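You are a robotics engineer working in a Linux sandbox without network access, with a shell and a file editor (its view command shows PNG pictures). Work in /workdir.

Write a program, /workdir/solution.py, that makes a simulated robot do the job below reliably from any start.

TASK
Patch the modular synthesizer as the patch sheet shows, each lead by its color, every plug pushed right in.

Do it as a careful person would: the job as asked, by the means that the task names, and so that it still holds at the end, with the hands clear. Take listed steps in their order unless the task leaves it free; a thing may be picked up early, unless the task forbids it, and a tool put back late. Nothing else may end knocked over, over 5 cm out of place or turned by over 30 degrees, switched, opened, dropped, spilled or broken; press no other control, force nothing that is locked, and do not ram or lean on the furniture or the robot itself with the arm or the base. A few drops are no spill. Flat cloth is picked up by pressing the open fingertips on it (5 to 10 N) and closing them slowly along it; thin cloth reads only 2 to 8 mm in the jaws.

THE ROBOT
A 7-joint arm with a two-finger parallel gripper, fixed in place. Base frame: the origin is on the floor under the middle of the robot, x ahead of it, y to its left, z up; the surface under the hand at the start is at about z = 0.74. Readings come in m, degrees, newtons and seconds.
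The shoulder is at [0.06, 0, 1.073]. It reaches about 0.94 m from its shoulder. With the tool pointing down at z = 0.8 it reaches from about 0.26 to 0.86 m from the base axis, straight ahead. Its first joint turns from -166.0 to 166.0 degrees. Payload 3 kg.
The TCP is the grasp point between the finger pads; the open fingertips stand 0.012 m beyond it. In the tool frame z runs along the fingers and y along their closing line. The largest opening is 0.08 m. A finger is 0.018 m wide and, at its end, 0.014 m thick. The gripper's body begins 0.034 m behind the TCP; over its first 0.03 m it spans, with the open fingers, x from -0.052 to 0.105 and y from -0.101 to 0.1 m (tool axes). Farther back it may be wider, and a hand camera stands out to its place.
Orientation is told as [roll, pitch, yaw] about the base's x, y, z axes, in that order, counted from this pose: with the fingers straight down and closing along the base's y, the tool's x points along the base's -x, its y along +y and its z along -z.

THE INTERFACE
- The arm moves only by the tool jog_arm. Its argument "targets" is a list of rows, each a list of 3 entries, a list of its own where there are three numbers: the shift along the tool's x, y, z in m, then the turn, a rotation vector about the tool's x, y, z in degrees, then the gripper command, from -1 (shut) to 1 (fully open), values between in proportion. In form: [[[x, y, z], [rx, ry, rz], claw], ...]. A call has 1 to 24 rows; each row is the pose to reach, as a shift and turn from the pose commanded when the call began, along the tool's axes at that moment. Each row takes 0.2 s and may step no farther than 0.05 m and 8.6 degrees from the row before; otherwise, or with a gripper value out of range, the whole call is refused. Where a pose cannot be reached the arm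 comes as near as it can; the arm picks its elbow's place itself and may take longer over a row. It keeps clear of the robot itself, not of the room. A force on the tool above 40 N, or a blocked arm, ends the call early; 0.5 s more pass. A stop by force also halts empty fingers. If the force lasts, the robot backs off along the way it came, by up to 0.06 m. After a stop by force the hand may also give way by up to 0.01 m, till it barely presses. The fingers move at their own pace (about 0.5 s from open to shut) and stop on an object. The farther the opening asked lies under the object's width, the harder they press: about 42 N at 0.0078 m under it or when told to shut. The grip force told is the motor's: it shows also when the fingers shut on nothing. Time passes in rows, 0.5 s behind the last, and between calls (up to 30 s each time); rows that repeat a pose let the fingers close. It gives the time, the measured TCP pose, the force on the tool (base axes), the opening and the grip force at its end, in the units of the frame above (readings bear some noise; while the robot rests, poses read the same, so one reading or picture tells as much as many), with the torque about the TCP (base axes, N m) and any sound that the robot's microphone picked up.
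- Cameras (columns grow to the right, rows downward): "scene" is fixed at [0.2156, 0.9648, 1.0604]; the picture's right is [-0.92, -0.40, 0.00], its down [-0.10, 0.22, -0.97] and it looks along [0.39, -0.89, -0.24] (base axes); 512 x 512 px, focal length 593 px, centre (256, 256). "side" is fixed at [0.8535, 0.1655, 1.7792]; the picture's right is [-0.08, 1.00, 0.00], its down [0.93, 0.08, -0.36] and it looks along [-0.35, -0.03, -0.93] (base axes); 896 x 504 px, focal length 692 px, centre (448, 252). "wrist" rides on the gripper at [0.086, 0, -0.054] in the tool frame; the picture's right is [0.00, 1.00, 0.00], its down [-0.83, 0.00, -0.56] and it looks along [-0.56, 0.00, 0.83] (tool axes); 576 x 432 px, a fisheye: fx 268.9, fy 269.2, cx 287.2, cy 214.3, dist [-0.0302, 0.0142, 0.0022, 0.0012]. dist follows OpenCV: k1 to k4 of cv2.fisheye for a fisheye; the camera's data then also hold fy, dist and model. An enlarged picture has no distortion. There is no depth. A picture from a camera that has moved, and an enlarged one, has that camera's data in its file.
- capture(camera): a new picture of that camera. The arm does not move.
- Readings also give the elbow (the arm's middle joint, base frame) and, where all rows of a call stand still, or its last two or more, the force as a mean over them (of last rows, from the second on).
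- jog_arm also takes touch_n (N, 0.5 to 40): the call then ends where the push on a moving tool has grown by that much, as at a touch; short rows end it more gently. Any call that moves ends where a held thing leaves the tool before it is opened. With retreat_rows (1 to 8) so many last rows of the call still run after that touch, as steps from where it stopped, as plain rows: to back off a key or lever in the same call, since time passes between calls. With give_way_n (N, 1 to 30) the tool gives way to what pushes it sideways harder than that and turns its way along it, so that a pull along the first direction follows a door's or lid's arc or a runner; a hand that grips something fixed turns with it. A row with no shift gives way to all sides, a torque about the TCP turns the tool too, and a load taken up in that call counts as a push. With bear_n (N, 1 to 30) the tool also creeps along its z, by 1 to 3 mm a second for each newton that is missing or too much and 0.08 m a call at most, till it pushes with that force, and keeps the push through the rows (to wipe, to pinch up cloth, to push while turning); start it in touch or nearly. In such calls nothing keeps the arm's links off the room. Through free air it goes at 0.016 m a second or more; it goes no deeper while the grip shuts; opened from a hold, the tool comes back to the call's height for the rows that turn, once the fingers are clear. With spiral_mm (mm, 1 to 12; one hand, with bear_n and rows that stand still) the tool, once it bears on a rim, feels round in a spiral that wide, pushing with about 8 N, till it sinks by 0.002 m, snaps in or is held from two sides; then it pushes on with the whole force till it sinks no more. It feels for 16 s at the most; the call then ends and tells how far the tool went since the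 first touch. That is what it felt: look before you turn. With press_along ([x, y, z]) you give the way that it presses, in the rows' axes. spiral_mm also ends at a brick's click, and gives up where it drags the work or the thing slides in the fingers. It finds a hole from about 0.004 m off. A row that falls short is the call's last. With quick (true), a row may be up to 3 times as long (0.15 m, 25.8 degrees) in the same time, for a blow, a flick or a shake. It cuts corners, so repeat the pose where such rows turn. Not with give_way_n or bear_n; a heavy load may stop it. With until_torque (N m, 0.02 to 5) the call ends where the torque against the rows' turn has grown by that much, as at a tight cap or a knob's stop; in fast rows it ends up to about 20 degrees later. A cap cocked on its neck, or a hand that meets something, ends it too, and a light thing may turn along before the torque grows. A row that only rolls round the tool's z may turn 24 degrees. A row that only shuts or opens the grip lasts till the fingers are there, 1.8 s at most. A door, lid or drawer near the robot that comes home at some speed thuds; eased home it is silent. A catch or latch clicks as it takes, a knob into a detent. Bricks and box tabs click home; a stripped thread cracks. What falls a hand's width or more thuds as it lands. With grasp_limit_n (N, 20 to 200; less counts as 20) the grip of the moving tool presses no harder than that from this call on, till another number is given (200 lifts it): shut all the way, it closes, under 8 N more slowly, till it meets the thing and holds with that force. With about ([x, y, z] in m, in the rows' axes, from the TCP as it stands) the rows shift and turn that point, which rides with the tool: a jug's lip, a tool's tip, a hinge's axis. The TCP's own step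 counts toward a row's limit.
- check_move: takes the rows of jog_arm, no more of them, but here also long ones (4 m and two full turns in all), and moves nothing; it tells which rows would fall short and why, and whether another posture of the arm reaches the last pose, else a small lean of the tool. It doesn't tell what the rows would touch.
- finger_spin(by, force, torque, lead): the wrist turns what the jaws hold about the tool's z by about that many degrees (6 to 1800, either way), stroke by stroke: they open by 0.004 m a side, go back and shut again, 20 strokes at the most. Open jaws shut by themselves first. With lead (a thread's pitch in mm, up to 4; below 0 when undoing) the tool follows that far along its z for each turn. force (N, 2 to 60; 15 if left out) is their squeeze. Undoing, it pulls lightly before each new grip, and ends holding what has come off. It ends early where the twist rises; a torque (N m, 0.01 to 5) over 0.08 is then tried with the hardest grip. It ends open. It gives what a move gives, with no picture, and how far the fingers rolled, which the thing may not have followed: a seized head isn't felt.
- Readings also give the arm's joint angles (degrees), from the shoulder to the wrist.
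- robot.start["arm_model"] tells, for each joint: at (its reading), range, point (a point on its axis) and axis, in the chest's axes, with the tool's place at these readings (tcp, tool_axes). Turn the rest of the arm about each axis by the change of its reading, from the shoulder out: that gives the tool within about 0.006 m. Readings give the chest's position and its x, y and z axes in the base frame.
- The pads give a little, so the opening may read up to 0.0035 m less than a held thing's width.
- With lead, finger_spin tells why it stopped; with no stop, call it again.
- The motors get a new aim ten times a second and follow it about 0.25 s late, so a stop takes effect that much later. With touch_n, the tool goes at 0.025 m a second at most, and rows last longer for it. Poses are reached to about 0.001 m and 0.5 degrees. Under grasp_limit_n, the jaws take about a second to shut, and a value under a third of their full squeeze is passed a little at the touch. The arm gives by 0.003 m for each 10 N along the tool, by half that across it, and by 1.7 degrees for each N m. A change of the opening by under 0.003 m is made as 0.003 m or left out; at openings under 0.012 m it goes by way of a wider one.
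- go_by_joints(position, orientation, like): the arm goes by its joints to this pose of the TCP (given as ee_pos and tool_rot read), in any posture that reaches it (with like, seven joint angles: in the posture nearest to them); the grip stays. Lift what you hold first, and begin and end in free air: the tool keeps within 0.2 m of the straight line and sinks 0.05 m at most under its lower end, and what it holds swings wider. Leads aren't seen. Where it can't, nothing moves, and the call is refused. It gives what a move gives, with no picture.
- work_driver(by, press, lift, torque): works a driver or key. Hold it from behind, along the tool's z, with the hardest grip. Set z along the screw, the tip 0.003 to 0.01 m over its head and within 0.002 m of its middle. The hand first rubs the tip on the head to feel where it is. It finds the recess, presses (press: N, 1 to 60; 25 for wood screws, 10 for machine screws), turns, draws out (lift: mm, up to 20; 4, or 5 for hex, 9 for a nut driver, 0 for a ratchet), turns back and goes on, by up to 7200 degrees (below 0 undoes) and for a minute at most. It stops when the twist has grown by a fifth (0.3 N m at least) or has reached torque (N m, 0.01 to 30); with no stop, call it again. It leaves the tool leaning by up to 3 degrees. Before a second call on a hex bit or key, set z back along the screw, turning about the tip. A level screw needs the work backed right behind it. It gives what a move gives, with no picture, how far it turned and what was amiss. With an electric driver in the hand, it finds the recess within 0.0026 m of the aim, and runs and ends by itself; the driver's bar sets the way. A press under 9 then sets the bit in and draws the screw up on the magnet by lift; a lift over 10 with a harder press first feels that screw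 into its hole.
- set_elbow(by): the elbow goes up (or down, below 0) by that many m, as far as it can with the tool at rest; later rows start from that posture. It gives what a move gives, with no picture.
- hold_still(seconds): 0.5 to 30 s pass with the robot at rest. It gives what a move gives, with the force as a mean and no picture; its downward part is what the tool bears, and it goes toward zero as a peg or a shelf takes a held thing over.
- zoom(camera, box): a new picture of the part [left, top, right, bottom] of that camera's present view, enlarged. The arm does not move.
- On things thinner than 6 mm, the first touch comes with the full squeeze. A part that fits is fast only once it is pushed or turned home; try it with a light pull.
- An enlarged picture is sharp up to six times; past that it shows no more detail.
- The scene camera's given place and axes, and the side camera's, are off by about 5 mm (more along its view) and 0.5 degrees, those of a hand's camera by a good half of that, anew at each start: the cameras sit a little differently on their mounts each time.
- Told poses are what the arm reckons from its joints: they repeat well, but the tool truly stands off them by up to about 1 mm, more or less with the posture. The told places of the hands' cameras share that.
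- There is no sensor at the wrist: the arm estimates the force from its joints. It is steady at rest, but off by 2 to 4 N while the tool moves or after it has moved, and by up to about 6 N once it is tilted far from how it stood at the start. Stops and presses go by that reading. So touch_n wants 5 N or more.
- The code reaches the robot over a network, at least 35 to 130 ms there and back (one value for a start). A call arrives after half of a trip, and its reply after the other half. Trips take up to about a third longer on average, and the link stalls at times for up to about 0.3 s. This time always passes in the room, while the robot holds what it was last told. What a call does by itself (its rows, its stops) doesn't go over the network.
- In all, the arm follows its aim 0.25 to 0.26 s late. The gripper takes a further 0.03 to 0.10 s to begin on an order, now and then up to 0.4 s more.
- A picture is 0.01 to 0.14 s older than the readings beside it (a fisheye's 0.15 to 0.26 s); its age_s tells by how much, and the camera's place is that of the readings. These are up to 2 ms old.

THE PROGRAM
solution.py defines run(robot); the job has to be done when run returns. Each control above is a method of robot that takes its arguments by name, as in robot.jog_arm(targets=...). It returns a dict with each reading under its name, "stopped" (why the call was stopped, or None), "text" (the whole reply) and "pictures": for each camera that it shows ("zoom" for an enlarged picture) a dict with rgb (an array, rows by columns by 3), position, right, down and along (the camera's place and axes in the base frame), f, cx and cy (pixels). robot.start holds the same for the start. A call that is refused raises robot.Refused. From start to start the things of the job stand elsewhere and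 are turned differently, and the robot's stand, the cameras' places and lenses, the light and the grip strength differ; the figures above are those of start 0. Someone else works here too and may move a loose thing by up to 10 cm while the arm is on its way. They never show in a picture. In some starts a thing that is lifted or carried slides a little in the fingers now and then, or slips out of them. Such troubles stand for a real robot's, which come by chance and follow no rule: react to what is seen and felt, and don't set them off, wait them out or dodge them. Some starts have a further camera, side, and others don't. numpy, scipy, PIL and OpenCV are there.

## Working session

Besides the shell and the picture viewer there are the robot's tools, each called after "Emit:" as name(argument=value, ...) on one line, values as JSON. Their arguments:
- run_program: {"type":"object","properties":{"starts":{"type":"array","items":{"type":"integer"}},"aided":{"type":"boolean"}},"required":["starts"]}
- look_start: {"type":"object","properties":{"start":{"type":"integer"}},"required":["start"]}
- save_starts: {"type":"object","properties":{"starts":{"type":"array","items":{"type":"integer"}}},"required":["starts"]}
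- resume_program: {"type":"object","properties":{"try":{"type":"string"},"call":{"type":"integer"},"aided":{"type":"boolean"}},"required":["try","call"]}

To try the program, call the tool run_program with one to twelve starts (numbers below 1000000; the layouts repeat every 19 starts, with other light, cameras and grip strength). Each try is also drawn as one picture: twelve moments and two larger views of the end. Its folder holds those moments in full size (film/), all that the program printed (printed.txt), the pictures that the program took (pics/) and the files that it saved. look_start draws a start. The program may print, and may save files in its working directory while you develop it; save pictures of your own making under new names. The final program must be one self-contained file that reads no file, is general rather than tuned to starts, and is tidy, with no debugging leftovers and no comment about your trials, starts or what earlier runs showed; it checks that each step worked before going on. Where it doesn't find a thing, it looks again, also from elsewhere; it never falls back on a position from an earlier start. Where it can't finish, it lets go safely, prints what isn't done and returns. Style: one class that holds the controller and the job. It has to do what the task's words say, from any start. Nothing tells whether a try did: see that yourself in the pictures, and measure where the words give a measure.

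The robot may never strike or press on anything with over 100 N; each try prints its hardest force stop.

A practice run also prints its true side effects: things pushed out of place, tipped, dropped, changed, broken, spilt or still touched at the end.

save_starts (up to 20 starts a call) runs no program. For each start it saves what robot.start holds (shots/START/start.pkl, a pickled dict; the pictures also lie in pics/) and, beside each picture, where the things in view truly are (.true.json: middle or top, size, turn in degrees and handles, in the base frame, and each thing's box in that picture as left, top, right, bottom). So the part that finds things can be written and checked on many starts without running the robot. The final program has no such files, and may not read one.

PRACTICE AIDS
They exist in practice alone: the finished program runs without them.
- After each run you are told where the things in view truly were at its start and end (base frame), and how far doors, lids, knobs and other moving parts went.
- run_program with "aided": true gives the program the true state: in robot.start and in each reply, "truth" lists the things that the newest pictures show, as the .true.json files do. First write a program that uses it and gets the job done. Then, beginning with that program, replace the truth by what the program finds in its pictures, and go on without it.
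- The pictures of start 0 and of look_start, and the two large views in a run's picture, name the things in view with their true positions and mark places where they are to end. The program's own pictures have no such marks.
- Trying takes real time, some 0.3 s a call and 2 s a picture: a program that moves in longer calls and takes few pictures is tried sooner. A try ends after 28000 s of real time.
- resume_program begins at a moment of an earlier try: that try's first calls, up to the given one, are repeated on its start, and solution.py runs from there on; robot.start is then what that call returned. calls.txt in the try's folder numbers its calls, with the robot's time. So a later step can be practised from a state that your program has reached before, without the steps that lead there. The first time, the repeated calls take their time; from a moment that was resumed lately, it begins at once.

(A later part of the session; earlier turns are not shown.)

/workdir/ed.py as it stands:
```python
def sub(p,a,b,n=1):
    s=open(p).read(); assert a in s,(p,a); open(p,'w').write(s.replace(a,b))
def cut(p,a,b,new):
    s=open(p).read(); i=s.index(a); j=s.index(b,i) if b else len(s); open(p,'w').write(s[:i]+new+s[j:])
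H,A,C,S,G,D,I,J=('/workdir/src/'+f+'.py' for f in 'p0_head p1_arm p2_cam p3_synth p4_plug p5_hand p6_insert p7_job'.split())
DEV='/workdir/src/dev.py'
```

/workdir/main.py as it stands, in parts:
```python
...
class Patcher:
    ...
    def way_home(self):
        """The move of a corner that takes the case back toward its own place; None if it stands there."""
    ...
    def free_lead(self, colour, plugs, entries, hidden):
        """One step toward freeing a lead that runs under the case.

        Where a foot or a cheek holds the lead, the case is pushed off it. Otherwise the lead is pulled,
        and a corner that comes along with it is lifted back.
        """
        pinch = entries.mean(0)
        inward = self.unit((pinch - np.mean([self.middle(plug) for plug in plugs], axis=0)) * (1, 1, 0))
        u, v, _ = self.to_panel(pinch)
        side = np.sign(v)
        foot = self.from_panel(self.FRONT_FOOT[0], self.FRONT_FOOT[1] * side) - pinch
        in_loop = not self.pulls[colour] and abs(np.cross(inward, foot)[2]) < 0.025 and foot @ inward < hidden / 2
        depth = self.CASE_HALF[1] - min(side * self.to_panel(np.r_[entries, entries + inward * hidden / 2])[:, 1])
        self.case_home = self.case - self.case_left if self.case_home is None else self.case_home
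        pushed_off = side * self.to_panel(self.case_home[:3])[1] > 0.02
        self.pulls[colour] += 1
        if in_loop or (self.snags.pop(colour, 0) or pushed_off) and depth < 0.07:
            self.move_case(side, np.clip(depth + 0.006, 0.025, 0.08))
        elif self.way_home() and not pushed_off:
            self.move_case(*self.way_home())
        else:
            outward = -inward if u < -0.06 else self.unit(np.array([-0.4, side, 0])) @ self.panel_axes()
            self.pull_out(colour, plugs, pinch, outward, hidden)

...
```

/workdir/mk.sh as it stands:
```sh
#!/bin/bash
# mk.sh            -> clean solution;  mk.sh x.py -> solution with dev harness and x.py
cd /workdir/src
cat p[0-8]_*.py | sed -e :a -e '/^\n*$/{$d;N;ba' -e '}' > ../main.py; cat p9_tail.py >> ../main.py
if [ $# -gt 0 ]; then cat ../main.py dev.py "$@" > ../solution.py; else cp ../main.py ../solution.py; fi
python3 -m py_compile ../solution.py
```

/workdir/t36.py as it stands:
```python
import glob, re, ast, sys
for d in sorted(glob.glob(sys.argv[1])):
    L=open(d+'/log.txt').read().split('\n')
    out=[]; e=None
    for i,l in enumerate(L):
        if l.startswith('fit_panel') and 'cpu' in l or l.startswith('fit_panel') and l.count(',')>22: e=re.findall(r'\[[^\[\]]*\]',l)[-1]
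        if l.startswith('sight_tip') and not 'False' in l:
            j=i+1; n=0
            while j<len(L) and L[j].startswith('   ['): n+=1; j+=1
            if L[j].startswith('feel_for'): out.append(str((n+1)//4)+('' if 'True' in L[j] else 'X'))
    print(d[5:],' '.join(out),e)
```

Emit:
run_program(starts=[7,1,2])

```text
start 7: the program ran to its end; ended at 195 s after 132 calls; force stops 0; side effects: none; picture: runs/041_start7/film.png
truly, at the start (base frame, m): yellow patch lead middle [0.671, -0.224, 0.743]; yellow patch plug middle [0.563, -0.22, 0.746], turned -82.0 degrees; yellow patch plug middle [0.568, -0.257, 0.746], turned -82.0 degrees; green patch lead middle [0.722, 0.382, 0.743]; green patch plug middle [0.616, 0.401, 0.746], turned -90.0 degrees; green patch plug middle [0.616, 0.363, 0.746], turned -90.0 degrees; red patch lead middle [0.67, -0.292, 0.743]; red patch plug middle [0.562, -0.296, 0.746], turned -78.0 degrees; red patch plug middle [0.57, -0.333, 0.746], turned -78.0 degrees; blue patch lead middle [0.668, 0.278, 0.743]; blue patch plug middle [0.568, 0.235, 0.746], turned -57.0 degrees; blue patch plug middle [0.588, 0.203, 0.746], turned -57.0 degrees; purple patch lead middle [0.785, -0.372, 0.743]; purple patch plug middle [0.68, -0.398, 0.746], turned -66.0 degrees; purple patch plug middle [0.696, -0.433, 0.746], turned -66.0 degrees
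truly, at the end (base frame, m): yellow patch lead middle [0.671, -0.224, 0.743]; yellow patch plug middle [0.563, -0.22, 0.746], turned -82.0 degrees; yellow patch plug middle [0.568, -0.257, 0.746], turned -82.0 degrees; green patch lead middle [0.722, 0.382, 0.743]; green patch plug middle [0.616, 0.401, 0.746], turned -90.0 degrees; green patch plug middle [0.616, 0.363, 0.746], turned -90.0 degrees; red patch lead middle [0.67, -0.292, 0.743]; red patch plug middle [0.562, -0.296, 0.746], turned -78.0 degrees; red patch plug middle [0.57, -0.333, 0.746], turned -78.0 degrees; blue patch lead middle [0.668, 0.278, 0.743]; blue patch plug middle [0.568, 0.235, 0.746], turned -57.0 degrees; blue patch plug middle [0.588, 0.203, 0.746], turned -57.0 degrees; purple patch lead middle [0.785, -0.372, 0.743]; purple patch plug middle [0.68, -0.398, 0.746], turned -66.0 degrees; purple patch plug middle [0.696, -0.433, 0.746], turned -66.0 degrees; modular synthesizer middle [0.77, 0.007, 0.77], turned -90.0 degrees
(1, 0, -0.03) [[-33.0, -3.0], [-4.0, -2.0]]
(-1, 0, -0.04) [[-5.0, -1.0], [-42.0, 1.0]]
(1, 0.03, -0.02) [[-24.0, -29.0], [8.0, -27.0]]
(-1, 0.03, -0.02) [[8.0, 28.0], [-25.0, 30.0]]
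(1, 0, 0.05) [[52.0, 4.0], [-0.0, 8.0]]
(-1, 0, 0.05) [[-1.0, -9.0], [53.0, -6.0]]

start 1: the program ran to its end; ended at 209 s after 134 calls; force stops 0; side effects: none; picture: runs/041_start1/film.png
truly, at the start (base frame, m): yellow patch lead middle [0.507, -0.213, 0.743]; yellow patch plug middle [0.401, -0.185, 0.746], turned -89.0 degrees; yellow patch plug middle [0.402, -0.223, 0.746], turned -89.0 degrees; green patch lead middle [0.632, 0.409, 0.743]; green patch plug middle [0.527, 0.386, 0.746], turned -68.0 degrees; green patch plug middle [0.541, 0.351, 0.746], turned -68.0 degrees; red patch lead middle [0.559, -0.339, 0.743]; red patch plug middle [0.458, -0.302, 0.746], turned -100.0 degrees; red patch plug middle [0.451, -0.339, 0.746], turned -100.0 degrees; blue patch lead middle [0.556, 0.323, 0.743]; blue patch plug middle [0.448, 0.321, 0.746], turned -79.0 degrees; blue patch plug middle [0.455, 0.283, 0.746], turned -79.0 degrees; purple patch lead middle [0.602, -0.411, 0.743]; purple patch plug middle [0.495, -0.421, 0.746], turned -74.0 degrees; purple patch plug middle [0.505, -0.458, 0.746], turned -74.0 degrees
truly, at the end (base frame, m): yellow patch lead middle [0.507, -0.226, 0.743]; yellow patch plug middle [0.404, -0.191, 0.746], turned -96.0 degrees; yellow patch plug middle [0.402, -0.223, 0.746], turned -90.0 degrees; green patch lead middle [0.632, 0.409, 0.743]; green patch plug middle [0.527, 0.386, 0.746], turned -68.0 degrees; green patch plug middle [0.541, 0.351, 0.746], turned -68.0 degrees; red patch lead middle [0.559, -0.339, 0.743]; red patch plug middle [0.458, -0.302, 0.746], turned -100.0 degrees; red patch plug middle [0.451, -0.339, 0.746], turned -100.0 degrees; blue patch lead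 middle [0.556, 0.323, 0.743]; blue patch plug middle [0.448, 0.321, 0.746], turned -79.0 degrees; blue patch plug middle [0.455, 0.283, 0.746], turned -79.0 degrees; purple patch lead middle [0.602, -0.411, 0.743]; purple patch plug middle [0.495, -0.421, 0.746], turned -74.0 degrees; purple patch plug middle [0.505, -0.458, 0.746], turned -74.0 degrees; modular synthesizer middle [0.527, 0.003, 0.77], turned -98.0 degrees
(1, 0, -0.03) [[-35.0, -2.0], [-4.0, -1.0]]
(-1, 0, -0.04) [[-7.0, -3.0], [-44.0, -1.0]]
(1, 0.03, -0.02) [[-25.0, -32.0], [12.0, -31.0]]
(-1, 0.03, -0.02) [[4.0, 30.0], [-26.0, 31.0]]
(1, 0, 0.05) [[51.0, 1.0], [0.0, 4.0]]
(-1, 0, 0.05) [[-0.0, -7.0], [50.0, -4.0]]

start 2: the program ran to its end; ended at 197 s after 131 calls; force stops 0; side effects: none; picture: runs/041_start2/film.png
truly, at the start (base frame, m): yellow patch lead middle [0.593, 0.234, 0.743]; yellow patch plug middle [0.485, 0.24, 0.746], turned -57.0 degrees; yellow patch plug middle [0.506, 0.209, 0.746], turned -57.0 degrees; green patch lead middle [0.205, 0.673, 0.743]; green patch plug middle [0.099, 0.65, 0.746], turned -68.0 degrees; green patch plug middle [0.114, 0.615, 0.746], turned -68.0 degrees; red patch lead middle [0.757, 0.255, 0.743]; red patch plug middle [0.669, 0.193, 0.746], turned -45.0 degrees; red patch plug middle [0.696, 0.166, 0.746], turned -43.0 degrees; blue patch lead middle [0.411, 0.692, 0.743]; blue patch plug middle [0.309, 0.657, 0.746], turned -61.0 degrees; blue patch plug middle [0.327, 0.624, 0.746], turned -61.0 degrees; purple patch lead middle [0.856, 0.232, 0.743]; purple patch plug middle [0.799, 0.143, 0.746], turned -24.0 degrees; purple patch plug middle [0.828, 0.125, 0.746], turned -20.0 degrees; modular synthesizer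 middle [0.492, 0.445, 0.77], turned -51.0 degrees
truly, at the end (base frame, m): yellow patch lead middle [0.595, 0.234, 0.743]; yellow patch plug middle [0.49, 0.239, 0.746], turned -55.0 degrees; yellow patch plug middle [0.506, 0.209, 0.747], turned -57.0 degrees; green patch lead middle [0.205, 0.673, 0.743]; green patch plug middle [0.099, 0.65, 0.746], turned -68.0 degrees; green patch plug middle [0.114, 0.615, 0.746], turned -68.0 degrees; red patch lead middle [0.757, 0.255, 0.743]; red patch plug middle [0.669, 0.193, 0.746], turned -45.0 degrees; red patch plug middle [0.696, 0.166, 0.746], turned -43.0 degrees; blue patch lead middle [0.411, 0.692, 0.743]; blue patch plug middle [0.309, 0.657, 0.746], turned -61.0 degrees; blue patch plug middle [0.327, 0.624, 0.746], turned -61.0 degrees; purple patch lead middle [0.856, 0.232, 0.743]; purple patch plug middle [0.799, 0.143, 0.746], turned -24.0 degrees; purple patch plug middle [0.828, 0.125, 0.746], turned -20.0 degrees; modular synthesizer middle [0.496, 0.427, 0.77], turned -51.0 degrees
(1, 0, -0.03) [[-35.0, -3.0], [-5.0, -2.0]]
(-1, 0, -0.04) [[-1.0, -2.0], [-42.0, 0.0]]
(1, 0.03, -0.02) [[-23.0, -33.0], [6.0, -32.0]]
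(-1, 0.03, -0.02) [[7.0, 28.0], [-18.0, 29.0]]
(1, 0, 0.05) [[51.0, -3.0], [5.0, -0.0]]
(-1, 0, 0.05) [[-4.0, -7.0], [49.0, -3.0]]
```

```bash
cd /workdir && python - <<'E'
from ed import *
sub(J, '''        elif self.way_home() and not pushed_off:
''', '''        elif self.way_home() and self.way_home()[2] > 0 and not pushed_off:
''')
E
./mk.sh x0.py && awk 'length>120' main.py; cp -r src src_bak8
```

```text
(no output)
```

Emit:
run_program(starts=[65,68,72,74,76,84,87,88,89,91,93,106])

```text
start 65: the program ran to its end; ended at 1166 s after 849 calls; force stops 0; side effects: none; picture: runs/042_start65/film.png
truly, at the start (base frame, m): yellow patch lead middle [0.455, 0.323, 0.743]; yellow patch plug middle [0.386, 0.241, 0.746], turned -30.0 degrees; yellow patch plug middle [0.418, 0.222, 0.746], turned -30.0 degrees; green patch lead middle [0.021, 0.753, 0.743]; green patch plug middle [-0.034, 0.66, 0.746], turned -21.0 degrees; green patch plug middle [0.002, 0.646, 0.746], turned -21.0 degrees; red patch lead middle [0.542, 0.142, 0.743]; red patch plug middle [0.445, 0.095, 0.746], turned -54.0 degrees; red patch plug middle [0.467, 0.064, 0.746], turned -54.0 degrees; blue patch lead middle [0.091, 0.626, 0.743]; blue patch plug middle [0.042, 0.529, 0.746], turned -17.0 degrees; blue patch plug middle [0.079, 0.518, 0.746], turned -17.0 degrees; purple patch lead middle [0.723, 0.143, 0.743]; purple patch plug middle [0.617, 0.123, 0.746], turned -69.0 degrees; purple patch plug middle [0.63, 0.088, 0.746], turned -69.0 degrees
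truly, at the end (base frame, m): yellow patch lead middle [0.317, 0.615, 0.846]; yellow patch plug middle [0.247, 0.592, 0.798], turned -39.0 degrees; yellow patch plug middle [0.304, 0.541, 0.798], turned -1.0 degrees; green patch lead middle [0.335, 0.533, 0.856]; green patch plug middle [0.249, 0.537, 0.798], turned -131.0 degrees; green patch plug middle [0.333, 0.46, 0.798], turned -17.0 degrees; red patch lead middle [0.41, 0.525, 0.837]; red patch plug middle [0.332, 0.515, 0.798], turned -41.0 degrees; red patch plug middle [0.417, 0.439, 0.798], turned 33.0 degrees; blue patch lead middle [0.489, 0.453, 0.828]; blue patch plug middle [0.445, 0.414, 0.798], turned -39.0 degrees; blue patch plug middle [0.473, 0.388, 0.798], turned 59.0 degrees; purple patch lead middle [0.44, 0.446, 0.849]; purple patch plug middle [0.362, 0.435, 0.798], turned -31.0 degrees; purple patch plug middle [0.446, 0.358, 0.798], turned 19.0 degrees; modular synthesizer middle [0.374, 0.477, 0.77], turned -42.0 degrees
All leads are patched.

start 68: the program ran to its end; ended at 1210 s after 874 calls; force stops 0; side effects: none; picture: runs/042_start68/film.png
truly, at the start (base frame, m): yellow patch lead middle [0.674, 0.4, 0.743]; yellow patch plug middle [0.61, 0.313, 0.746], turned -27.0 degrees; yellow patch plug middle [0.644, 0.296, 0.746], turned -27.0 degrees; green patch lead middle [0.282, 0.741, 0.743]; green patch plug middle [0.174, 0.741, 0.746], turned -80.0 degrees; green patch plug middle [0.181, 0.703, 0.746], turned -80.0 degrees; red patch lead middle [0.664, 0.225, 0.743]; red patch plug middle [0.556, 0.215, 0.746], turned -75.0 degrees; red patch plug middle [0.566, 0.179, 0.746], turned -75.0 degrees; blue patch lead middle [0.325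, 0.633, 0.743]; blue patch plug middle [0.229, 0.582, 0.746], turned -52.0 degrees; blue patch plug middle [0.253, 0.552, 0.746], turned -52.0 degrees; purple patch lead middle [0.71, 0.133, 0.743]; purple patch plug middle [0.602, 0.128, 0.746], turned -77.0 degrees; purple patch plug middle [0.61, 0.091, 0.746], turned -77.0 degrees
truly, at the end (base frame, m): yellow patch lead middle [0.465, 0.667, 0.829]; yellow patch plug middle [0.39, 0.672, 0.798], turned -152.0 degrees; yellow patch plug middle [0.434, 0.61, 0.798], turned -55.0 degrees; green patch lead middle [0.466, 0.592, 0.851]; green patch plug middle [0.379, 0.618, 0.798], turned -145.0 degrees; green patch plug middle [0.446, 0.525, 0.798], turned -55.0 degrees; red patch lead middle [0.54, 0.555, 0.828]; red patch plug middle [0.456, 0.579, 0.798], turned -164.0 degrees; red patch plug middle [0.523, 0.487, 0.798], turned -54.0 degrees; blue patch lead middle [0.606, 0.478, 0.835]; blue patch plug middle [0.545, 0.456, 0.797], turned -154.0 degrees; blue patch plug middle [0.567, 0.425, 0.798], turned -57.0 degrees; purple patch lead middle [0.546, 0.488, 0.847]; purple patch plug middle [0.468, 0.494, 0.798], turned -54.0 degrees; purple patch plug middle [0.535, 0.402, 0.798], turned 16.0 degrees; modular synthesizer middle [0.489, 0.533, 0.77], turned -54.0 degrees
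All leads are patched.

start 72: the program ran to its end; ended at 1028 s after 736 calls; force stops 0; side effects: none; picture: runs/042_start72/film.png
truly, at the start (base frame, m): yellow patch lead middle [0.633, 0.192, 0.743]; yellow patch plug middle [0.525, 0.189, 0.746], turned -78.0 degrees; yellow patch plug middle [0.533, 0.152, 0.746], turned -78.0 degrees; green patch lead middle [0.204, 0.699, 0.743]; green patch plug middle [0.107, 0.651, 0.746], turned -54.0 degrees; green patch plug middle [0.13, 0.621, 0.746], turned -54.0 degrees; red patch lead middle [0.778, 0.23, 0.744]; red patch plug middle [0.673, 0.206, 0.746], turned -66.0 degrees; red patch plug middle [0.687, 0.17, 0.746], turned -65.0 degrees; blue patch lead middle [0.277, 0.599, 0.743]; blue patch plug middle [0.182, 0.559, 0.746], turned -68.0 degrees; blue patch plug middle [0.196, 0.523, 0.746], turned -68.0 degrees; purple patch lead middle [0.788, 0.248, 0.745]; purple patch plug middle [0.746, 0.143, 0.746], turned -12.0 degrees; purple patch plug middle [0.792, 0.144, 0.746], turned -10.0 degrees; modular synthesizer middle [0.507, 0.508, 0.77], turned -38.0 degrees
truly, at the end (base frame, m): yellow patch lead middle [0.425, 0.641, 0.826]; yellow patch plug middle [0.372, 0.613, 0.798], turned -35.0 degrees; yellow patch plug middle [0.432, 0.566, 0.798], turned 87.0 degrees; green patch lead middle [0.452, 0.573, 0.858]; green patch plug middle [0.377, 0.558, 0.798], turned -38.0 degrees; green patch plug middle [0.467, 0.488, 0.798], turned 30.0 degrees; red patch lead middle [0.545, 0.554, 0.849]; red patch plug middle [0.462, 0.543, 0.798], turned -67.0 degrees; red patch plug middle [0.552, 0.473, 0.798], turned -27.0 degrees; blue patch lead middle [0.614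, 0.496, 0.828]; blue patch plug middle [0.582, 0.45, 0.798], turned -41.0 degrees; blue patch plug middle [0.611, 0.426, 0.798], turned -36.0 degrees; purple patch lead middle [0.57, 0.469, 0.854]; purple patch plug middle [0.497, 0.465, 0.798], turned 142.0 degrees; purple patch plug middle [0.587, 0.395, 0.798], turned 80.0 degrees; modular synthesizer middle [0.507, 0.508, 0.77], turned -38.0 degrees
All leads are patched.

start 74: the program ran to its end; ended at 1373 s after 1004 calls; force stops 0; side effects: none; picture: runs/042_start74/film.png
truly, at the start (base frame, m): yellow patch lead middle [0.631, 0.44, 0.743]; yellow patch plug middle [0.583, 0.343, 0.746], turned -16.0 degrees; yellow patch plug middle [0.62, 0.333, 0.746], turned -16.0 degrees; green patch lead middle [0.225, 0.797, 0.743]; green patch plug middle [0.117, 0.802, 0.746], turned -83.0 degrees; green patch plug middle [0.122, 0.764, 0.746], turned -83.0 degrees; red patch lead middle [0.609, 0.293, 0.743]; red patch plug middle [0.518, 0.231, 0.746], turned -28.0 degrees; red patch plug middle [0.551, 0.214, 0.746], turned -28.0 degrees; blue patch lead middle [0.251, 0.624, 0.743]; blue patch plug middle [0.165, 0.559, 0.746], turned -43.0 degrees; blue patch plug middle [0.192, 0.533, 0.746], turned -43.0 degrees; purple patch lead middle [0.787, 0.319, 0.743]; purple patch plug middle [0.699, 0.256, 0.746], turned -44.0 degrees; purple patch plug middle [0.727, 0.229, 0.746], turned -44.0 degrees
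truly, at the end (base frame, m): yellow patch lead middle [0.34, 0.681, 0.831]; yellow patch plug middle [0.335, 0.613, 0.798], turned -33.0 degrees; yellow patch plug middle [0.274, 0.659, 0.798], turned -23.0 degrees; green patch lead middle [0.352, 0.615, 0.843]; green patch plug middle [0.371, 0.535, 0.798], turned 56.0 degrees; green patch plug middle [0.28, 0.604, 0.798], turned -49.0 degrees; red patch lead middle [0.45, 0.583, 0.844]; red patch plug middle [0.365, 0.59, 0.798], turned -138.0 degrees; red patch plug middle [0.456, 0.522, 0.798], turned -33.0 degrees; blue patch lead middle [0.529, 0.547, 0.839]; blue patch plug middle [0.486, 0.499, 0.798], turned -46.0 degrees; blue patch plug middle [0.517, 0.476, 0.798], turned -38.0 degrees; purple patch lead middle [0.478, 0.531, 0.847]; purple patch plug middle [0.401, 0.512, 0.798], turned -37.0 degrees; purple patch plug middle [0.492, 0.444, 0.798], turned 12.0 degrees; modular synthesizer middle [0.41, 0.556, 0.77], turned -37.0 degrees
All leads are patched.

start 76: the program ran to its end; ended at 1069 s after 774 calls; force stops 0; side effects: none; picture: runs/042_start76/film.png
truly, at the start (base frame, m): yellow patch lead middle [0.513, 0.004, 0.743]; yellow patch plug middle [0.415, -0.041, 0.746], turned -56.0 degrees; yellow patch plug middle [0.436, -0.072, 0.746], turned -56.0 degrees; green patch lead middle [0.605, 0.535, 0.743]; green patch plug middle [0.498, 0.52, 0.746], turned -72.0 degrees; green patch plug middle [0.51, 0.484, 0.746], turned -72.0 degrees; red patch lead middle [0.657, -0.258, 0.743]; red patch plug middle [0.563, -0.204, 0.746], turned -109.0 degrees; red patch plug middle [0.55, -0.24, 0.746], turned -109.0 degrees; blue patch lead middle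 [0.521, 0.394, 0.743]; blue patch plug middle [0.415, 0.375, 0.746], turned -70.0 degrees; blue patch plug middle [0.428, 0.34, 0.746], turned -70.0 degrees; purple patch lead middle [0.529, -0.263, 0.743]; purple patch plug middle [0.421, -0.254, 0.746], turned -60.0 degrees; purple patch plug middle [0.439, -0.287, 0.746], turned -60.0 degrees; modular synthesizer middle [0.587, 0.16, 0.77], turned -85.0 degrees
truly, at the end (base frame, m): yellow patch lead middle [0.609, 0.335, 0.85]; yellow patch plug middle [0.576, 0.256, 0.798], turned -52.0 degrees; yellow patch plug middle [0.571, 0.332, 0.798], turned -75.0 degrees; green patch lead middle [0.594, 0.229, 0.853]; green patch plug middle [0.533, 0.291, 0.798], turned 171.0 degrees; green patch plug middle [0.541, 0.177, 0.798], turned -86.0 degrees; red patch lead middle [0.641, 0.172, 0.84]; red patch plug middle [0.579, 0.218, 0.798], turned -86.0 degrees; red patch plug middle [0.587, 0.104, 0.798], turned 0.0 degrees; blue patch lead middle [0.651, 0.046, 0.826]; blue patch plug middle [0.589, 0.066, 0.798], turned -64.0 degrees; blue patch plug middle [0.592, 0.028, 0.798], turned -43.0 degrees; purple patch lead middle [0.585, 0.054, 0.856]; purple patch plug middle [0.544, 0.139, 0.798], turned -83.0 degrees; purple patch plug middle [0.552, 0.026, 0.798], turned -86.0 degrees; modular synthesizer middle [0.583, 0.161, 0.77], turned -86.0 degrees
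All leads are patched.

start 84: the program ran to its end; ended at 1564 s after 1076 calls; force stops 1, the hardest at 40 N; side effects: none; picture: runs/042_start84/film.png
truly, at the start (base frame, m): yellow patch lead middle [0.455, 0.323, 0.743]; yellow patch plug middle [0.386, 0.241, 0.746], turned -30.0 degrees; yellow patch plug middle [0.418, 0.222, 0.746], turned -30.0 degrees; green patch lead middle [0.021, 0.753, 0.743]; green patch plug middle [-0.034, 0.66, 0.746], turned -21.0 degrees; green patch plug middle [0.002, 0.646, 0.746], turned -21.0 degrees; red patch lead middle [0.542, 0.142, 0.743]; red patch plug middle [0.445, 0.095, 0.746], turned -54.0 degrees; red patch plug middle [0.467, 0.064, 0.746], turned -54.0 degrees; blue patch lead middle [0.091, 0.626, 0.743]; blue patch plug middle [0.042, 0.529, 0.746], turned -17.0 degrees; blue patch plug middle [0.079, 0.518, 0.746], turned -17.0 degrees; purple patch lead middle [0.723, 0.143, 0.743]; purple patch plug middle [0.617, 0.123, 0.746], turned -69.0 degrees; purple patch plug middle [0.63, 0.088, 0.746], turned -69.0 degrees; modular synthesizer middle [0.376, 0.479, 0.77], turned -42.0 degrees
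truly, at the end (base frame, m): yellow patch lead middle [0.316, 0.614, 0.849]; yellow patch plug middle [0.246, 0.591, 0.798], turned -37.0 degrees; yellow patch plug middle [0.303, 0.541, 0.798], turned -1.0 degrees; green patch lead middle [0.324, 0.547, 0.851]; green patch plug middle [0.248, 0.536, 0.798], turned -41.0 degrees; green patch plug middle [0.332, 0.46, 0.798], turned 50.0 degrees; red patch lead middle [0.409, 0.525, 0.833]; red patch plug middle [0.331, 0.515, 0.798], turned -41.0 degrees; red patch plug middle [0.416, 0.439, 0.798], turned 36.0 degrees; blue patch lead middle [0.489, 0.453, 0.827]; blue patch plug middle [0.444, 0.414, 0.798], turned -38.0 degrees; blue patch plug middle [0.472, 0.388, 0.798], turned 52.0 degrees; purple patch lead middle [0.439, 0.446, 0.85]; purple patch plug middle [0.361, 0.435, 0.798], turned -29.0 degrees; purple patch plug middle [0.446, 0.358, 0.798], turned 6.0 degrees; modular synthesizer middle [0.373, 0.477, 0.77], turned -42.0 degrees
yellow lead: the fingers did not get the cheek of the case
green lead: the plug did not find its jack
green lead: the plug did not find its jack
green lead: the fingers did not get it
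All leads are patched.

start 87: the program ran to its end; ended at 1351 s after 1022 calls; force stops 0; side effects: none; picture: runs/042_start87/film.png
truly, at the start (base frame, m): yellow patch lead middle [0.674, 0.4, 0.743]; yellow patch plug middle [0.61, 0.313, 0.746], turned -27.0 degrees; yellow patch plug middle [0.644, 0.296, 0.746], turned -27.0 degrees; green patch lead middle [0.282, 0.741, 0.743]; green patch plug middle [0.174, 0.74, 0.746], turned -80.0 degrees; green patch plug middle [0.181, 0.703, 0.746], turned -80.0 degrees; red patch lead middle [0.664, 0.225, 0.743]; red patch plug middle [0.556, 0.215, 0.746], turned -75.0 degrees; red patch plug middle [0.566, 0.179, 0.746], turned -75.0 degrees; blue patch lead middle [0.326, 0.633, 0.743]; blue patch plug middle [0.23, 0.582, 0.746], turned -52.0 degrees; blue patch plug middle [0.253, 0.552, 0.746], turned -52.0 degrees; purple patch lead middle [0.71, 0.133, 0.743]; purple patch plug middle [0.602, 0.128, 0.746], turned -78.0 degrees; purple patch plug middle [0.61, 0.091, 0.746], turned -78.0 degrees; modular synthesizer middle [0.478, 0.546, 0.77], turned -53.0 degrees
truly, at the end (base frame, m): yellow patch lead middle [0.464, 0.683, 0.829]; yellow patch plug middle [0.389, 0.688, 0.798], turned -149.0 degrees; yellow patch plug middle [0.432, 0.626, 0.798], turned -57.0 degrees; green patch lead middle [0.461, 0.611, 0.856]; green patch plug middle [0.378, 0.634, 0.798], turned -163.0 degrees; green patch plug middle [0.442, 0.541, 0.798], turned -55.0 degrees; red patch lead middle [0.535, 0.585, 0.841]; red patch plug middle [0.454, 0.595, 0.798], turned -55.0 degrees; red patch plug middle [0.519, 0.501, 0.798], turned -11.0 degrees; blue patch lead middle [0.603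, 0.488, 0.835]; blue patch plug middle [0.54, 0.47, 0.798], turned -140.0 degrees; blue patch plug middle [0.562, 0.438, 0.798], turned -59.0 degrees; purple patch lead middle [0.542, 0.502, 0.848]; purple patch plug middle [0.464, 0.509, 0.798], turned -55.0 degrees; purple patch plug middle [0.529, 0.416, 0.798], turned 20.0 degrees; modular synthesizer middle [0.486, 0.548, 0.77], turned -55.0 degrees
All leads are patched.

start 88: the program ran to its end; ended at 1142 s after 843 calls; force stops 0; side effects: none; picture: runs/042_start88/film.png
truly, at the start (base frame, m): yellow patch lead middle [0.692, 0.234, 0.743]; yellow patch plug middle [0.59, 0.201, 0.746], turned -62.0 degrees; yellow patch plug middle [0.607, 0.167, 0.746], turned -62.0 degrees; green patch lead middle [0.159, 0.773, 0.743]; green patch plug middle [0.108, 0.678, 0.746], turned -18.0 degrees; green patch plug middle [0.144, 0.666, 0.746], turned -18.0 degrees; red patch lead middle [0.768, 0.196, 0.743]; red patch plug middle [0.669, 0.152, 0.746], turned -55.0 degrees; red patch plug middle [0.692, 0.121, 0.746], turned -56.0 degrees; blue patch lead middle [0.251, 0.508, 0.743]; blue patch plug middle [0.183, 0.424, 0.746], turned -29.0 degrees; blue patch plug middle [0.216, 0.405, 0.746], turned -29.0 degrees; purple patch lead middle [0.687, 0.102, 0.743]; purple patch plug middle [0.604, 0.033, 0.746], turned -40.0 degrees; purple patch plug middle [0.633, 0.009, 0.746], turned -40.0 degrees; modular synthesizer middle [0.418, 0.423, 0.77], turned -52.0 degrees
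truly, at the end (base frame, m): yellow patch lead middle [0.404, 0.552, 0.828]; yellow patch plug middle [0.329, 0.558, 0.798], turned -162.0 degrees; yellow patch plug middle [0.374, 0.497, 0.798], turned -55.0 degrees; green patch lead middle [0.405, 0.482, 0.854]; green patch plug middle [0.319, 0.504, 0.798], turned -149.0 degrees; green patch plug middle [0.386, 0.412, 0.798], turned -54.0 degrees; red patch lead middle [0.481, 0.45, 0.842]; red patch plug middle [0.396, 0.466, 0.798], turned -139.0 degrees; red patch plug middle [0.463, 0.374, 0.798], turned -54.0 degrees; blue patch lead middle [0.535, 0.376, 0.853]; blue patch plug middle [0.485, 0.343, 0.798], turned -97.0 degrees; blue patch plug middle [0.507, 0.312, 0.798], turned -48.0 degrees; purple patch lead middle [0.48, 0.365, 0.85]; purple patch plug middle [0.408, 0.381, 0.798], turned -176.0 degrees; purple patch plug middle [0.475, 0.289, 0.798], turned -54.0 degrees; modular synthesizer middle [0.429, 0.42, 0.77], turned -54.0 degrees
All leads are patched.

start 89: the program ran to its end; ended at 1292 s after 925 calls; force stops 1, the hardest at 40 N; side effects: none; picture: runs/042_start89/film.png
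truly, at the start (base frame, m): yellow patch lead middle [0.406, 0.302, 0.743]; yellow patch plug middle [0.345, 0.213, 0.746], turned -24.0 degrees; yellow patch plug middle [0.38, 0.198, 0.746], turned -24.0 degrees; green patch lead middle [0.057, 0.693, 0.743]; green patch plug middle [-0.031, 0.631, 0.746], turned -45.0 degrees; green patch plug middle [-0.005, 0.604, 0.746], turned -45.0 degrees; red patch lead middle [0.475, 0.189, 0.743]; red patch plug middle [0.408, 0.104, 0.746], turned -29.0 degrees; red patch plug middle [0.441, 0.086, 0.746], turned -29.0 degrees; blue patch lead middle [0.071, 0.548, 0.743]; blue patch plug middle [-0.01, 0.476, 0.746], turned -38.0 degrees; blue patch plug middle [0.02, 0.452, 0.746], turned -38.0 degrees; purple patch lead middle [0.677, 0.155, 0.743]; purple patch plug middle [0.571, 0.134, 0.746], turned -69.0 degrees; purple patch plug middle [0.584, 0.099, 0.746], turned -69.0 degrees; modular synthesizer middle [0.341, 0.43, 0.77], turned -39.0 degrees
truly, at the end (base frame, m): yellow patch lead middle [0.26, 0.541, 0.825]; yellow patch plug middle [0.198, 0.542, 0.798], turned -52.0 degrees; yellow patch plug middle [0.258, 0.494, 0.798], turned -83.0 degrees; green patch lead middle [0.278, 0.502, 0.848]; green patch plug middle [0.203, 0.487, 0.798], turned -37.0 degrees; green patch plug middle [0.291, 0.415, 0.798], turned 28.0 degrees; red patch lead middle [0.373, 0.467, 0.826]; red patch plug middle [0.287, 0.47, 0.798], turned 179.0 degrees; red patch plug middle [0.376, 0.399, 0.798], turned -39.0 degrees; blue patch lead middle [0.441, 0.417, 0.822]; blue patch plug middle [0.406, 0.375, 0.798], turned -36.0 degrees; blue patch plug middle [0.435, 0.351, 0.798], turned 104.0 degrees; purple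 patch lead middle [0.399, 0.406, 0.847]; purple patch plug middle [0.321, 0.392, 0.798], turned -38.0 degrees; purple patch plug middle [0.41, 0.32, 0.798], turned 40.0 degrees; modular synthesizer middle [0.332, 0.435, 0.77], turned -39.0 degrees
yellow lead: the lead did not come along
All leads are patched.

start 91: the program ran to its end; ended at 1011 s after 756 calls; force stops 0; side effects: none; picture: runs/042_start91/film.png
truly, at the start (base frame, m): yellow patch lead middle [0.633, 0.192, 0.743]; yellow patch plug middle [0.525, 0.189, 0.746], turned -78.0 degrees; yellow patch plug middle [0.533, 0.152, 0.746], turned -78.0 degrees; green patch lead middle [0.204, 0.699, 0.743]; green patch plug middle [0.108, 0.651, 0.746], turned -54.0 degrees; green patch plug middle [0.13, 0.621, 0.746], turned -54.0 degrees; red patch lead middle [0.778, 0.229, 0.744]; red patch plug middle [0.673, 0.206, 0.746], turned -66.0 degrees; red patch plug middle [0.687, 0.17, 0.746], turned -65.0 degrees; blue patch lead middle [0.277, 0.599, 0.743]; blue patch plug middle [0.182, 0.558, 0.746], turned -68.0 degrees; blue patch plug middle [0.196, 0.523, 0.746], turned -68.0 degrees; purple patch lead middle [0.788, 0.248, 0.745]; purple patch plug middle [0.746, 0.143, 0.746], turned -12.0 degrees; purple patch plug middle [0.792, 0.144, 0.746], turned -10.0 degrees; modular synthesizer middle [0.507, 0.508, 0.77], turned -38.0 degrees
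truly, at the end (base frame, m): yellow patch lead middle [0.436, 0.642, 0.838]; yellow patch plug middle [0.372, 0.613, 0.798], turned -36.0 degrees; yellow patch plug middle [0.432, 0.566, 0.798], turned 36.0 degrees; green patch lead middle [0.454, 0.571, 0.863]; green patch plug middle [0.377, 0.558, 0.798], turned -38.0 degrees; green patch plug middle [0.467, 0.488, 0.798], turned 2.0 degrees; red patch lead middle [0.547, 0.553, 0.837]; red patch plug middle [0.462, 0.543, 0.798], turned -116.0 degrees; red patch plug middle [0.552, 0.473, 0.798], turned -27.0 degrees; blue patch lead middle [0.614, 0.492, 0.815]; blue patch plug middle [0.582, 0.449, 0.798], turned -40.0 degrees; blue patch plug middle [0.612, 0.426, 0.798], turned -45.0 degrees; purple patch lead middle [0.578, 0.456, 0.851]; purple patch plug middle [0.497, 0.465, 0.798], turned -21.0 degrees; purple patch plug middle [0.587, 0.395, 0.798], turned 144.0 degrees; modular synthesizer middle [0.507, 0.508, 0.77], turned -38.0 degrees
All leads are patched.

start 93: the program ran to its end; ended at 1276 s after 939 calls; force stops 0; side effects: none; picture: runs/042_start93/film.png
truly, at the start (base frame, m): yellow patch lead middle [0.631, 0.44, 0.743]; yellow patch plug middle [0.583, 0.343, 0.746], turned -16.0 degrees; yellow patch plug middle [0.62, 0.333, 0.746], turned -16.0 degrees; green patch lead middle [0.225, 0.797, 0.743]; green patch plug middle [0.117, 0.802, 0.746], turned -83.0 degrees; green patch plug middle [0.122, 0.764, 0.746], turned -83.0 degrees; red patch lead middle [0.609, 0.293, 0.743]; red patch plug middle [0.518, 0.231, 0.746], turned -28.0 degrees; red patch plug middle [0.551, 0.214, 0.746], turned -28.0 degrees; blue patch lead middle [0.251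, 0.624, 0.743]; blue patch plug middle [0.165, 0.559, 0.746], turned -43.0 degrees; blue patch plug middle [0.192, 0.533, 0.746], turned -43.0 degrees; purple patch lead middle [0.787, 0.319, 0.743]; purple patch plug middle [0.699, 0.256, 0.746], turned -44.0 degrees; purple patch plug middle [0.727, 0.229, 0.746], turned -44.0 degrees; modular synthesizer middle [0.414, 0.563, 0.77], turned -39.0 degrees
truly, at the end (base frame, m): yellow patch lead middle [0.354, 0.678, 0.831]; yellow patch plug middle [0.279, 0.666, 0.798], turned -165.0 degrees; yellow patch plug middle [0.338, 0.618, 0.798], turned -46.0 degrees; green patch lead middle [0.361, 0.618, 0.848]; green patch plug middle [0.373, 0.54, 0.798], turned 55.0 degrees; green patch plug middle [0.284, 0.611, 0.798], turned -51.0 degrees; red patch lead middle [0.448, 0.538, 0.826]; red patch plug middle [0.368, 0.595, 0.798], turned -179.0 degrees; red patch plug middle [0.457, 0.524, 0.798], turned -39.0 degrees; blue patch lead middle [0.527, 0.549, 0.846]; blue patch plug middle [0.487, 0.5, 0.798], turned -50.0 degrees; blue patch plug middle [0.517, 0.476, 0.798], turned -28.0 degrees; purple patch lead middle [0.478, 0.531, 0.849]; purple patch plug middle [0.402, 0.516, 0.798], turned -39.0 degrees; purple patch plug middle [0.492, 0.445, 0.798], turned 57.0 degrees; modular synthesizer middle [0.413, 0.559, 0.77], turned -39.0 degrees
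All leads are patched.

start 106: the program ran to its end; ended at 1377 s after 1031 calls; force stops 0; side effects: none; picture: runs/042_start106/film.png
truly, at the start (base frame, m): yellow patch lead middle [0.674, 0.4, 0.743]; yellow patch plug middle [0.61, 0.313, 0.746], turned -27.0 degrees; yellow patch plug middle [0.644, 0.296, 0.746], turned -27.0 degrees; green patch lead middle [0.282, 0.741, 0.743]; green patch plug middle [0.174, 0.74, 0.746], turned -80.0 degrees; green patch plug middle [0.181, 0.703, 0.746], turned -80.0 degrees; red patch lead middle [0.664, 0.225, 0.743]; red patch plug middle [0.556, 0.215, 0.746], turned -75.0 degrees; red patch plug middle [0.566, 0.179, 0.746], turned -75.0 degrees; blue patch lead middle [0.326, 0.633, 0.743]; blue patch plug middle [0.23, 0.582, 0.746], turned -52.0 degrees; blue patch plug middle [0.253, 0.552, 0.746], turned -52.0 degrees; purple patch lead middle [0.71, 0.133, 0.743]; purple patch plug middle [0.602, 0.128, 0.746], turned -78.0 degrees; purple patch plug middle [0.61, 0.091, 0.746], turned -78.0 degrees
truly, at the end (base frame, m): yellow patch lead middle [0.463, 0.685, 0.84]; yellow patch plug middle [0.395, 0.675, 0.798], turned -52.0 degrees; yellow patch plug middle [0.438, 0.613, 0.798], turned 30.0 degrees; green patch lead middle [0.47, 0.596, 0.848]; green patch plug middle [0.384, 0.621, 0.798], turned -144.0 degrees; green patch plug middle [0.449, 0.528, 0.798], turned -55.0 degrees; red patch lead middle [0.541, 0.555, 0.826]; red patch plug middle [0.46, 0.582, 0.798], turned 177.0 degrees; red patch plug middle [0.526, 0.489, 0.798], turned -55.0 degrees; blue patch lead middle [0.611, 0.476, 0.837]; blue patch plug middle [0.547, 0.457, 0.798], turned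 -138.0 degrees; blue patch plug middle [0.569, 0.426, 0.798], turned -58.0 degrees; purple patch lead middle [0.549, 0.489, 0.848]; purple patch plug middle [0.471, 0.497, 0.798], turned -55.0 degrees; purple patch plug middle [0.536, 0.403, 0.798], turned 13.0 degrees; modular synthesizer middle [0.493, 0.535, 0.77], turned -55.0 degrees
All leads are patched.
```

```bash
cd /workdir; ls runs | tail -3; grep -v '^   \[' runs/042_start84/log.txt | grep -v '^plan_\|^fit_either\|^reach_down\|^stands\|^fit_panel\|^unfold' | cut -c1-150 | grep -B6 -A4 "TROUBLE" | head -80; grep -n -m1 "move_case TROUBLE" -B6 runs/042_start84/log.txt | cut -c1-170; python t36.py 'runs/042*' | cut -c1-50
```

```text
042_start89
042_start91
042_start93
find_plugs ('yellow', ['[-153, -285, -41] hd15 tl0 cr0.00 ', '[-163, -248, -41] hd15 tl0 cr0.00 ']) 
caught_at None 
take ('yellow', [0, 0, 15], '[-163, -248, -41] hd15 tl0', '') 
begin_lead ========== 
find_plugs ('yellow', ['[-215, 43, -40] hd-30 tl1 cr0.00 ', '[-210, -190, -41] hd52 tl0 cr0.00 ']) 
caught_at None 
move_case TROUBLE the fingers did not get the cheek of the case
put_case_back TROUBLE the fingers did not get the cheek of the case
begin_lead TROUBLE the fingers did not get the cheek of the case
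find_plugs ('yellow', ['[-216, 43, -40] hd-30 tl-0 cr0.00 ', '[-211, -190, -41] hd52 tl0 cr0.00 ']) 
caught_at None 
move_case [1.0, 0.06, -0.0192] 
find_case [0.3647, 0.4966, 0.787, 0.8892] 
--
caught_at None 
take ('green', [0, 32, 21], '[-117, 392, -41] hd21 tl0', '') 
sight_hole ('ENVELOPE GATE', [-0.2, 0.6, 0.0]) 
sight_tip False 
plug_in (False, False) 
put_aside  
begin_lead TROUBLE the plug did not find its jack
find_plugs ('green', ['[-191, -113, -33] hd-10 tl21 cr0.00 ', '[-176, 0, -36] hd-29 tl15 cr0.00 ']) 
caught_at ([-0.076, -0.072, -0.041], [-0.116, -0.03], 0.14) 
take ('green', [0, 25, -29], '[-177, 0, -36] hd-29 tl15', '') 
begin_lead ========== 
--
sight_hole ('ENVELOPE GATE', [-0.8, 0.3, -0.4]) 
sight_tip True 
feel_for (True, [0, -45, 0]) 
push False 
plug_in (False, False) 
put_aside  
finish_lead TROUBLE the plug did not find its jack
cable_piece None 
cable_in_air ['[-122, 26, -3] hd-23 tl-10', '[-109, 21, -9] hd-17 tl23', '[-99, 19, 1] hd-2 tl36', '[-92, 17, -6] hd8 tl34', '[-87, 21, 6] hd13 tl8', 
take TROUBLE the fingers did not get it
stir TROUBLE the fingers did not get it
find_plugs ('green', ['[-123, 25, -25] hd-16 tl42 cr0.00 ']) 
take ('green', [0, 2, -16], '[-123, 25, -25] hd-16 tl43', '') 
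sight_hole ('ENVELOPE GATE', [-0.9, 0.4, -0.4]) 
sight_tip True 
144-   [141] capture
145-   [142] jog t178.1 p[0.2926, 0.4999, 0.9919] r[-0.2, 8.6, 44.9] F[-1.1, 1.5, 0.7] op0.023 q[95, 12, -32, 116, 10, 62, 13] 
146-   [143] go_ t180.2 p[0.1269, 0.613, 0.8509] r[0.0, -0.2, 44.6] F[-0.3, 1.6, 1.1] op0.023 q[106, 32, -23, 112, 18, 40, 27] 
147-   [144] jog t185.4 p[0.1261, 0.6135, 0.7708] r[-0.1, 0.1, 45.0] F[-0.2, 1.1, 1.3] op0.023 q[102, 41, -18, 110, 22, 33, 25] 
148-   [145] jog t189.0 p[0.1331, 0.6207, 0.7712] r[-0.1, 0.1, 44.9] F[-0.3, 1.3, 0.8] op0.0232 q[102, 42, -19, 108, 22, 34, 24] stopped in row 14: the force on the tool 
149-   [146] jog t189.8 p[0.132, 0.6212, 0.7711] r[-0.1, 0.1, 45.0] F[-0.2, 1.7, 0.5] op0.0217 q[102, 42, -19, 108, 22, 34, 24] stopped in row 1: the force on the tool pa
150:move_case TROUBLE the fingers did not get the cheek of the case
042_start106 1 1 1 1 1 1 1 1 1 1 [-1.3, -0.4, 1.2,
042_start65 1 1 1 1 1 1 2 1 1 1 [-0.2, -1.9, 1.8, 
042_start68 1 1 1 1 1 1 1 1 1 2 [-3.5, -1.3, -1.8,
042_start72 1 1 1 1 1 1 2 1 2 1 [1.0, -0.6, -4.0, 
042_start74 1 1 1 1 1 1 2 3 2 1 [2.1, 1.0, -4.7, -
042_start76 1 1 1 1 1 1 1 1 1 1 [2.5, 0.0, -1.8, -
042_start84 1 1 1 1 1 1 1 2 1 3 1 [-1.0, -0.1, -4.
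042_start87 2 1 1 1 1 1 2 1 1 2 [-3.6, -1.2, -4.1,
042_start88 1 1 2 2 1 1 1 2 1 1 [-1.4, -3.2, -2.6,
042_start89 1 1 2 1 1 1 1 1 1 1 [-1.1, 2.5, 1.6, -
042_start91 1 1 1 1 1 1 1 1 1 1 [-0.9, 0.0, 6.4, -
042_start93 2 1 1 1 1 1 1 1 1 1 [-1.2, 0.4, 0.2, 4
```

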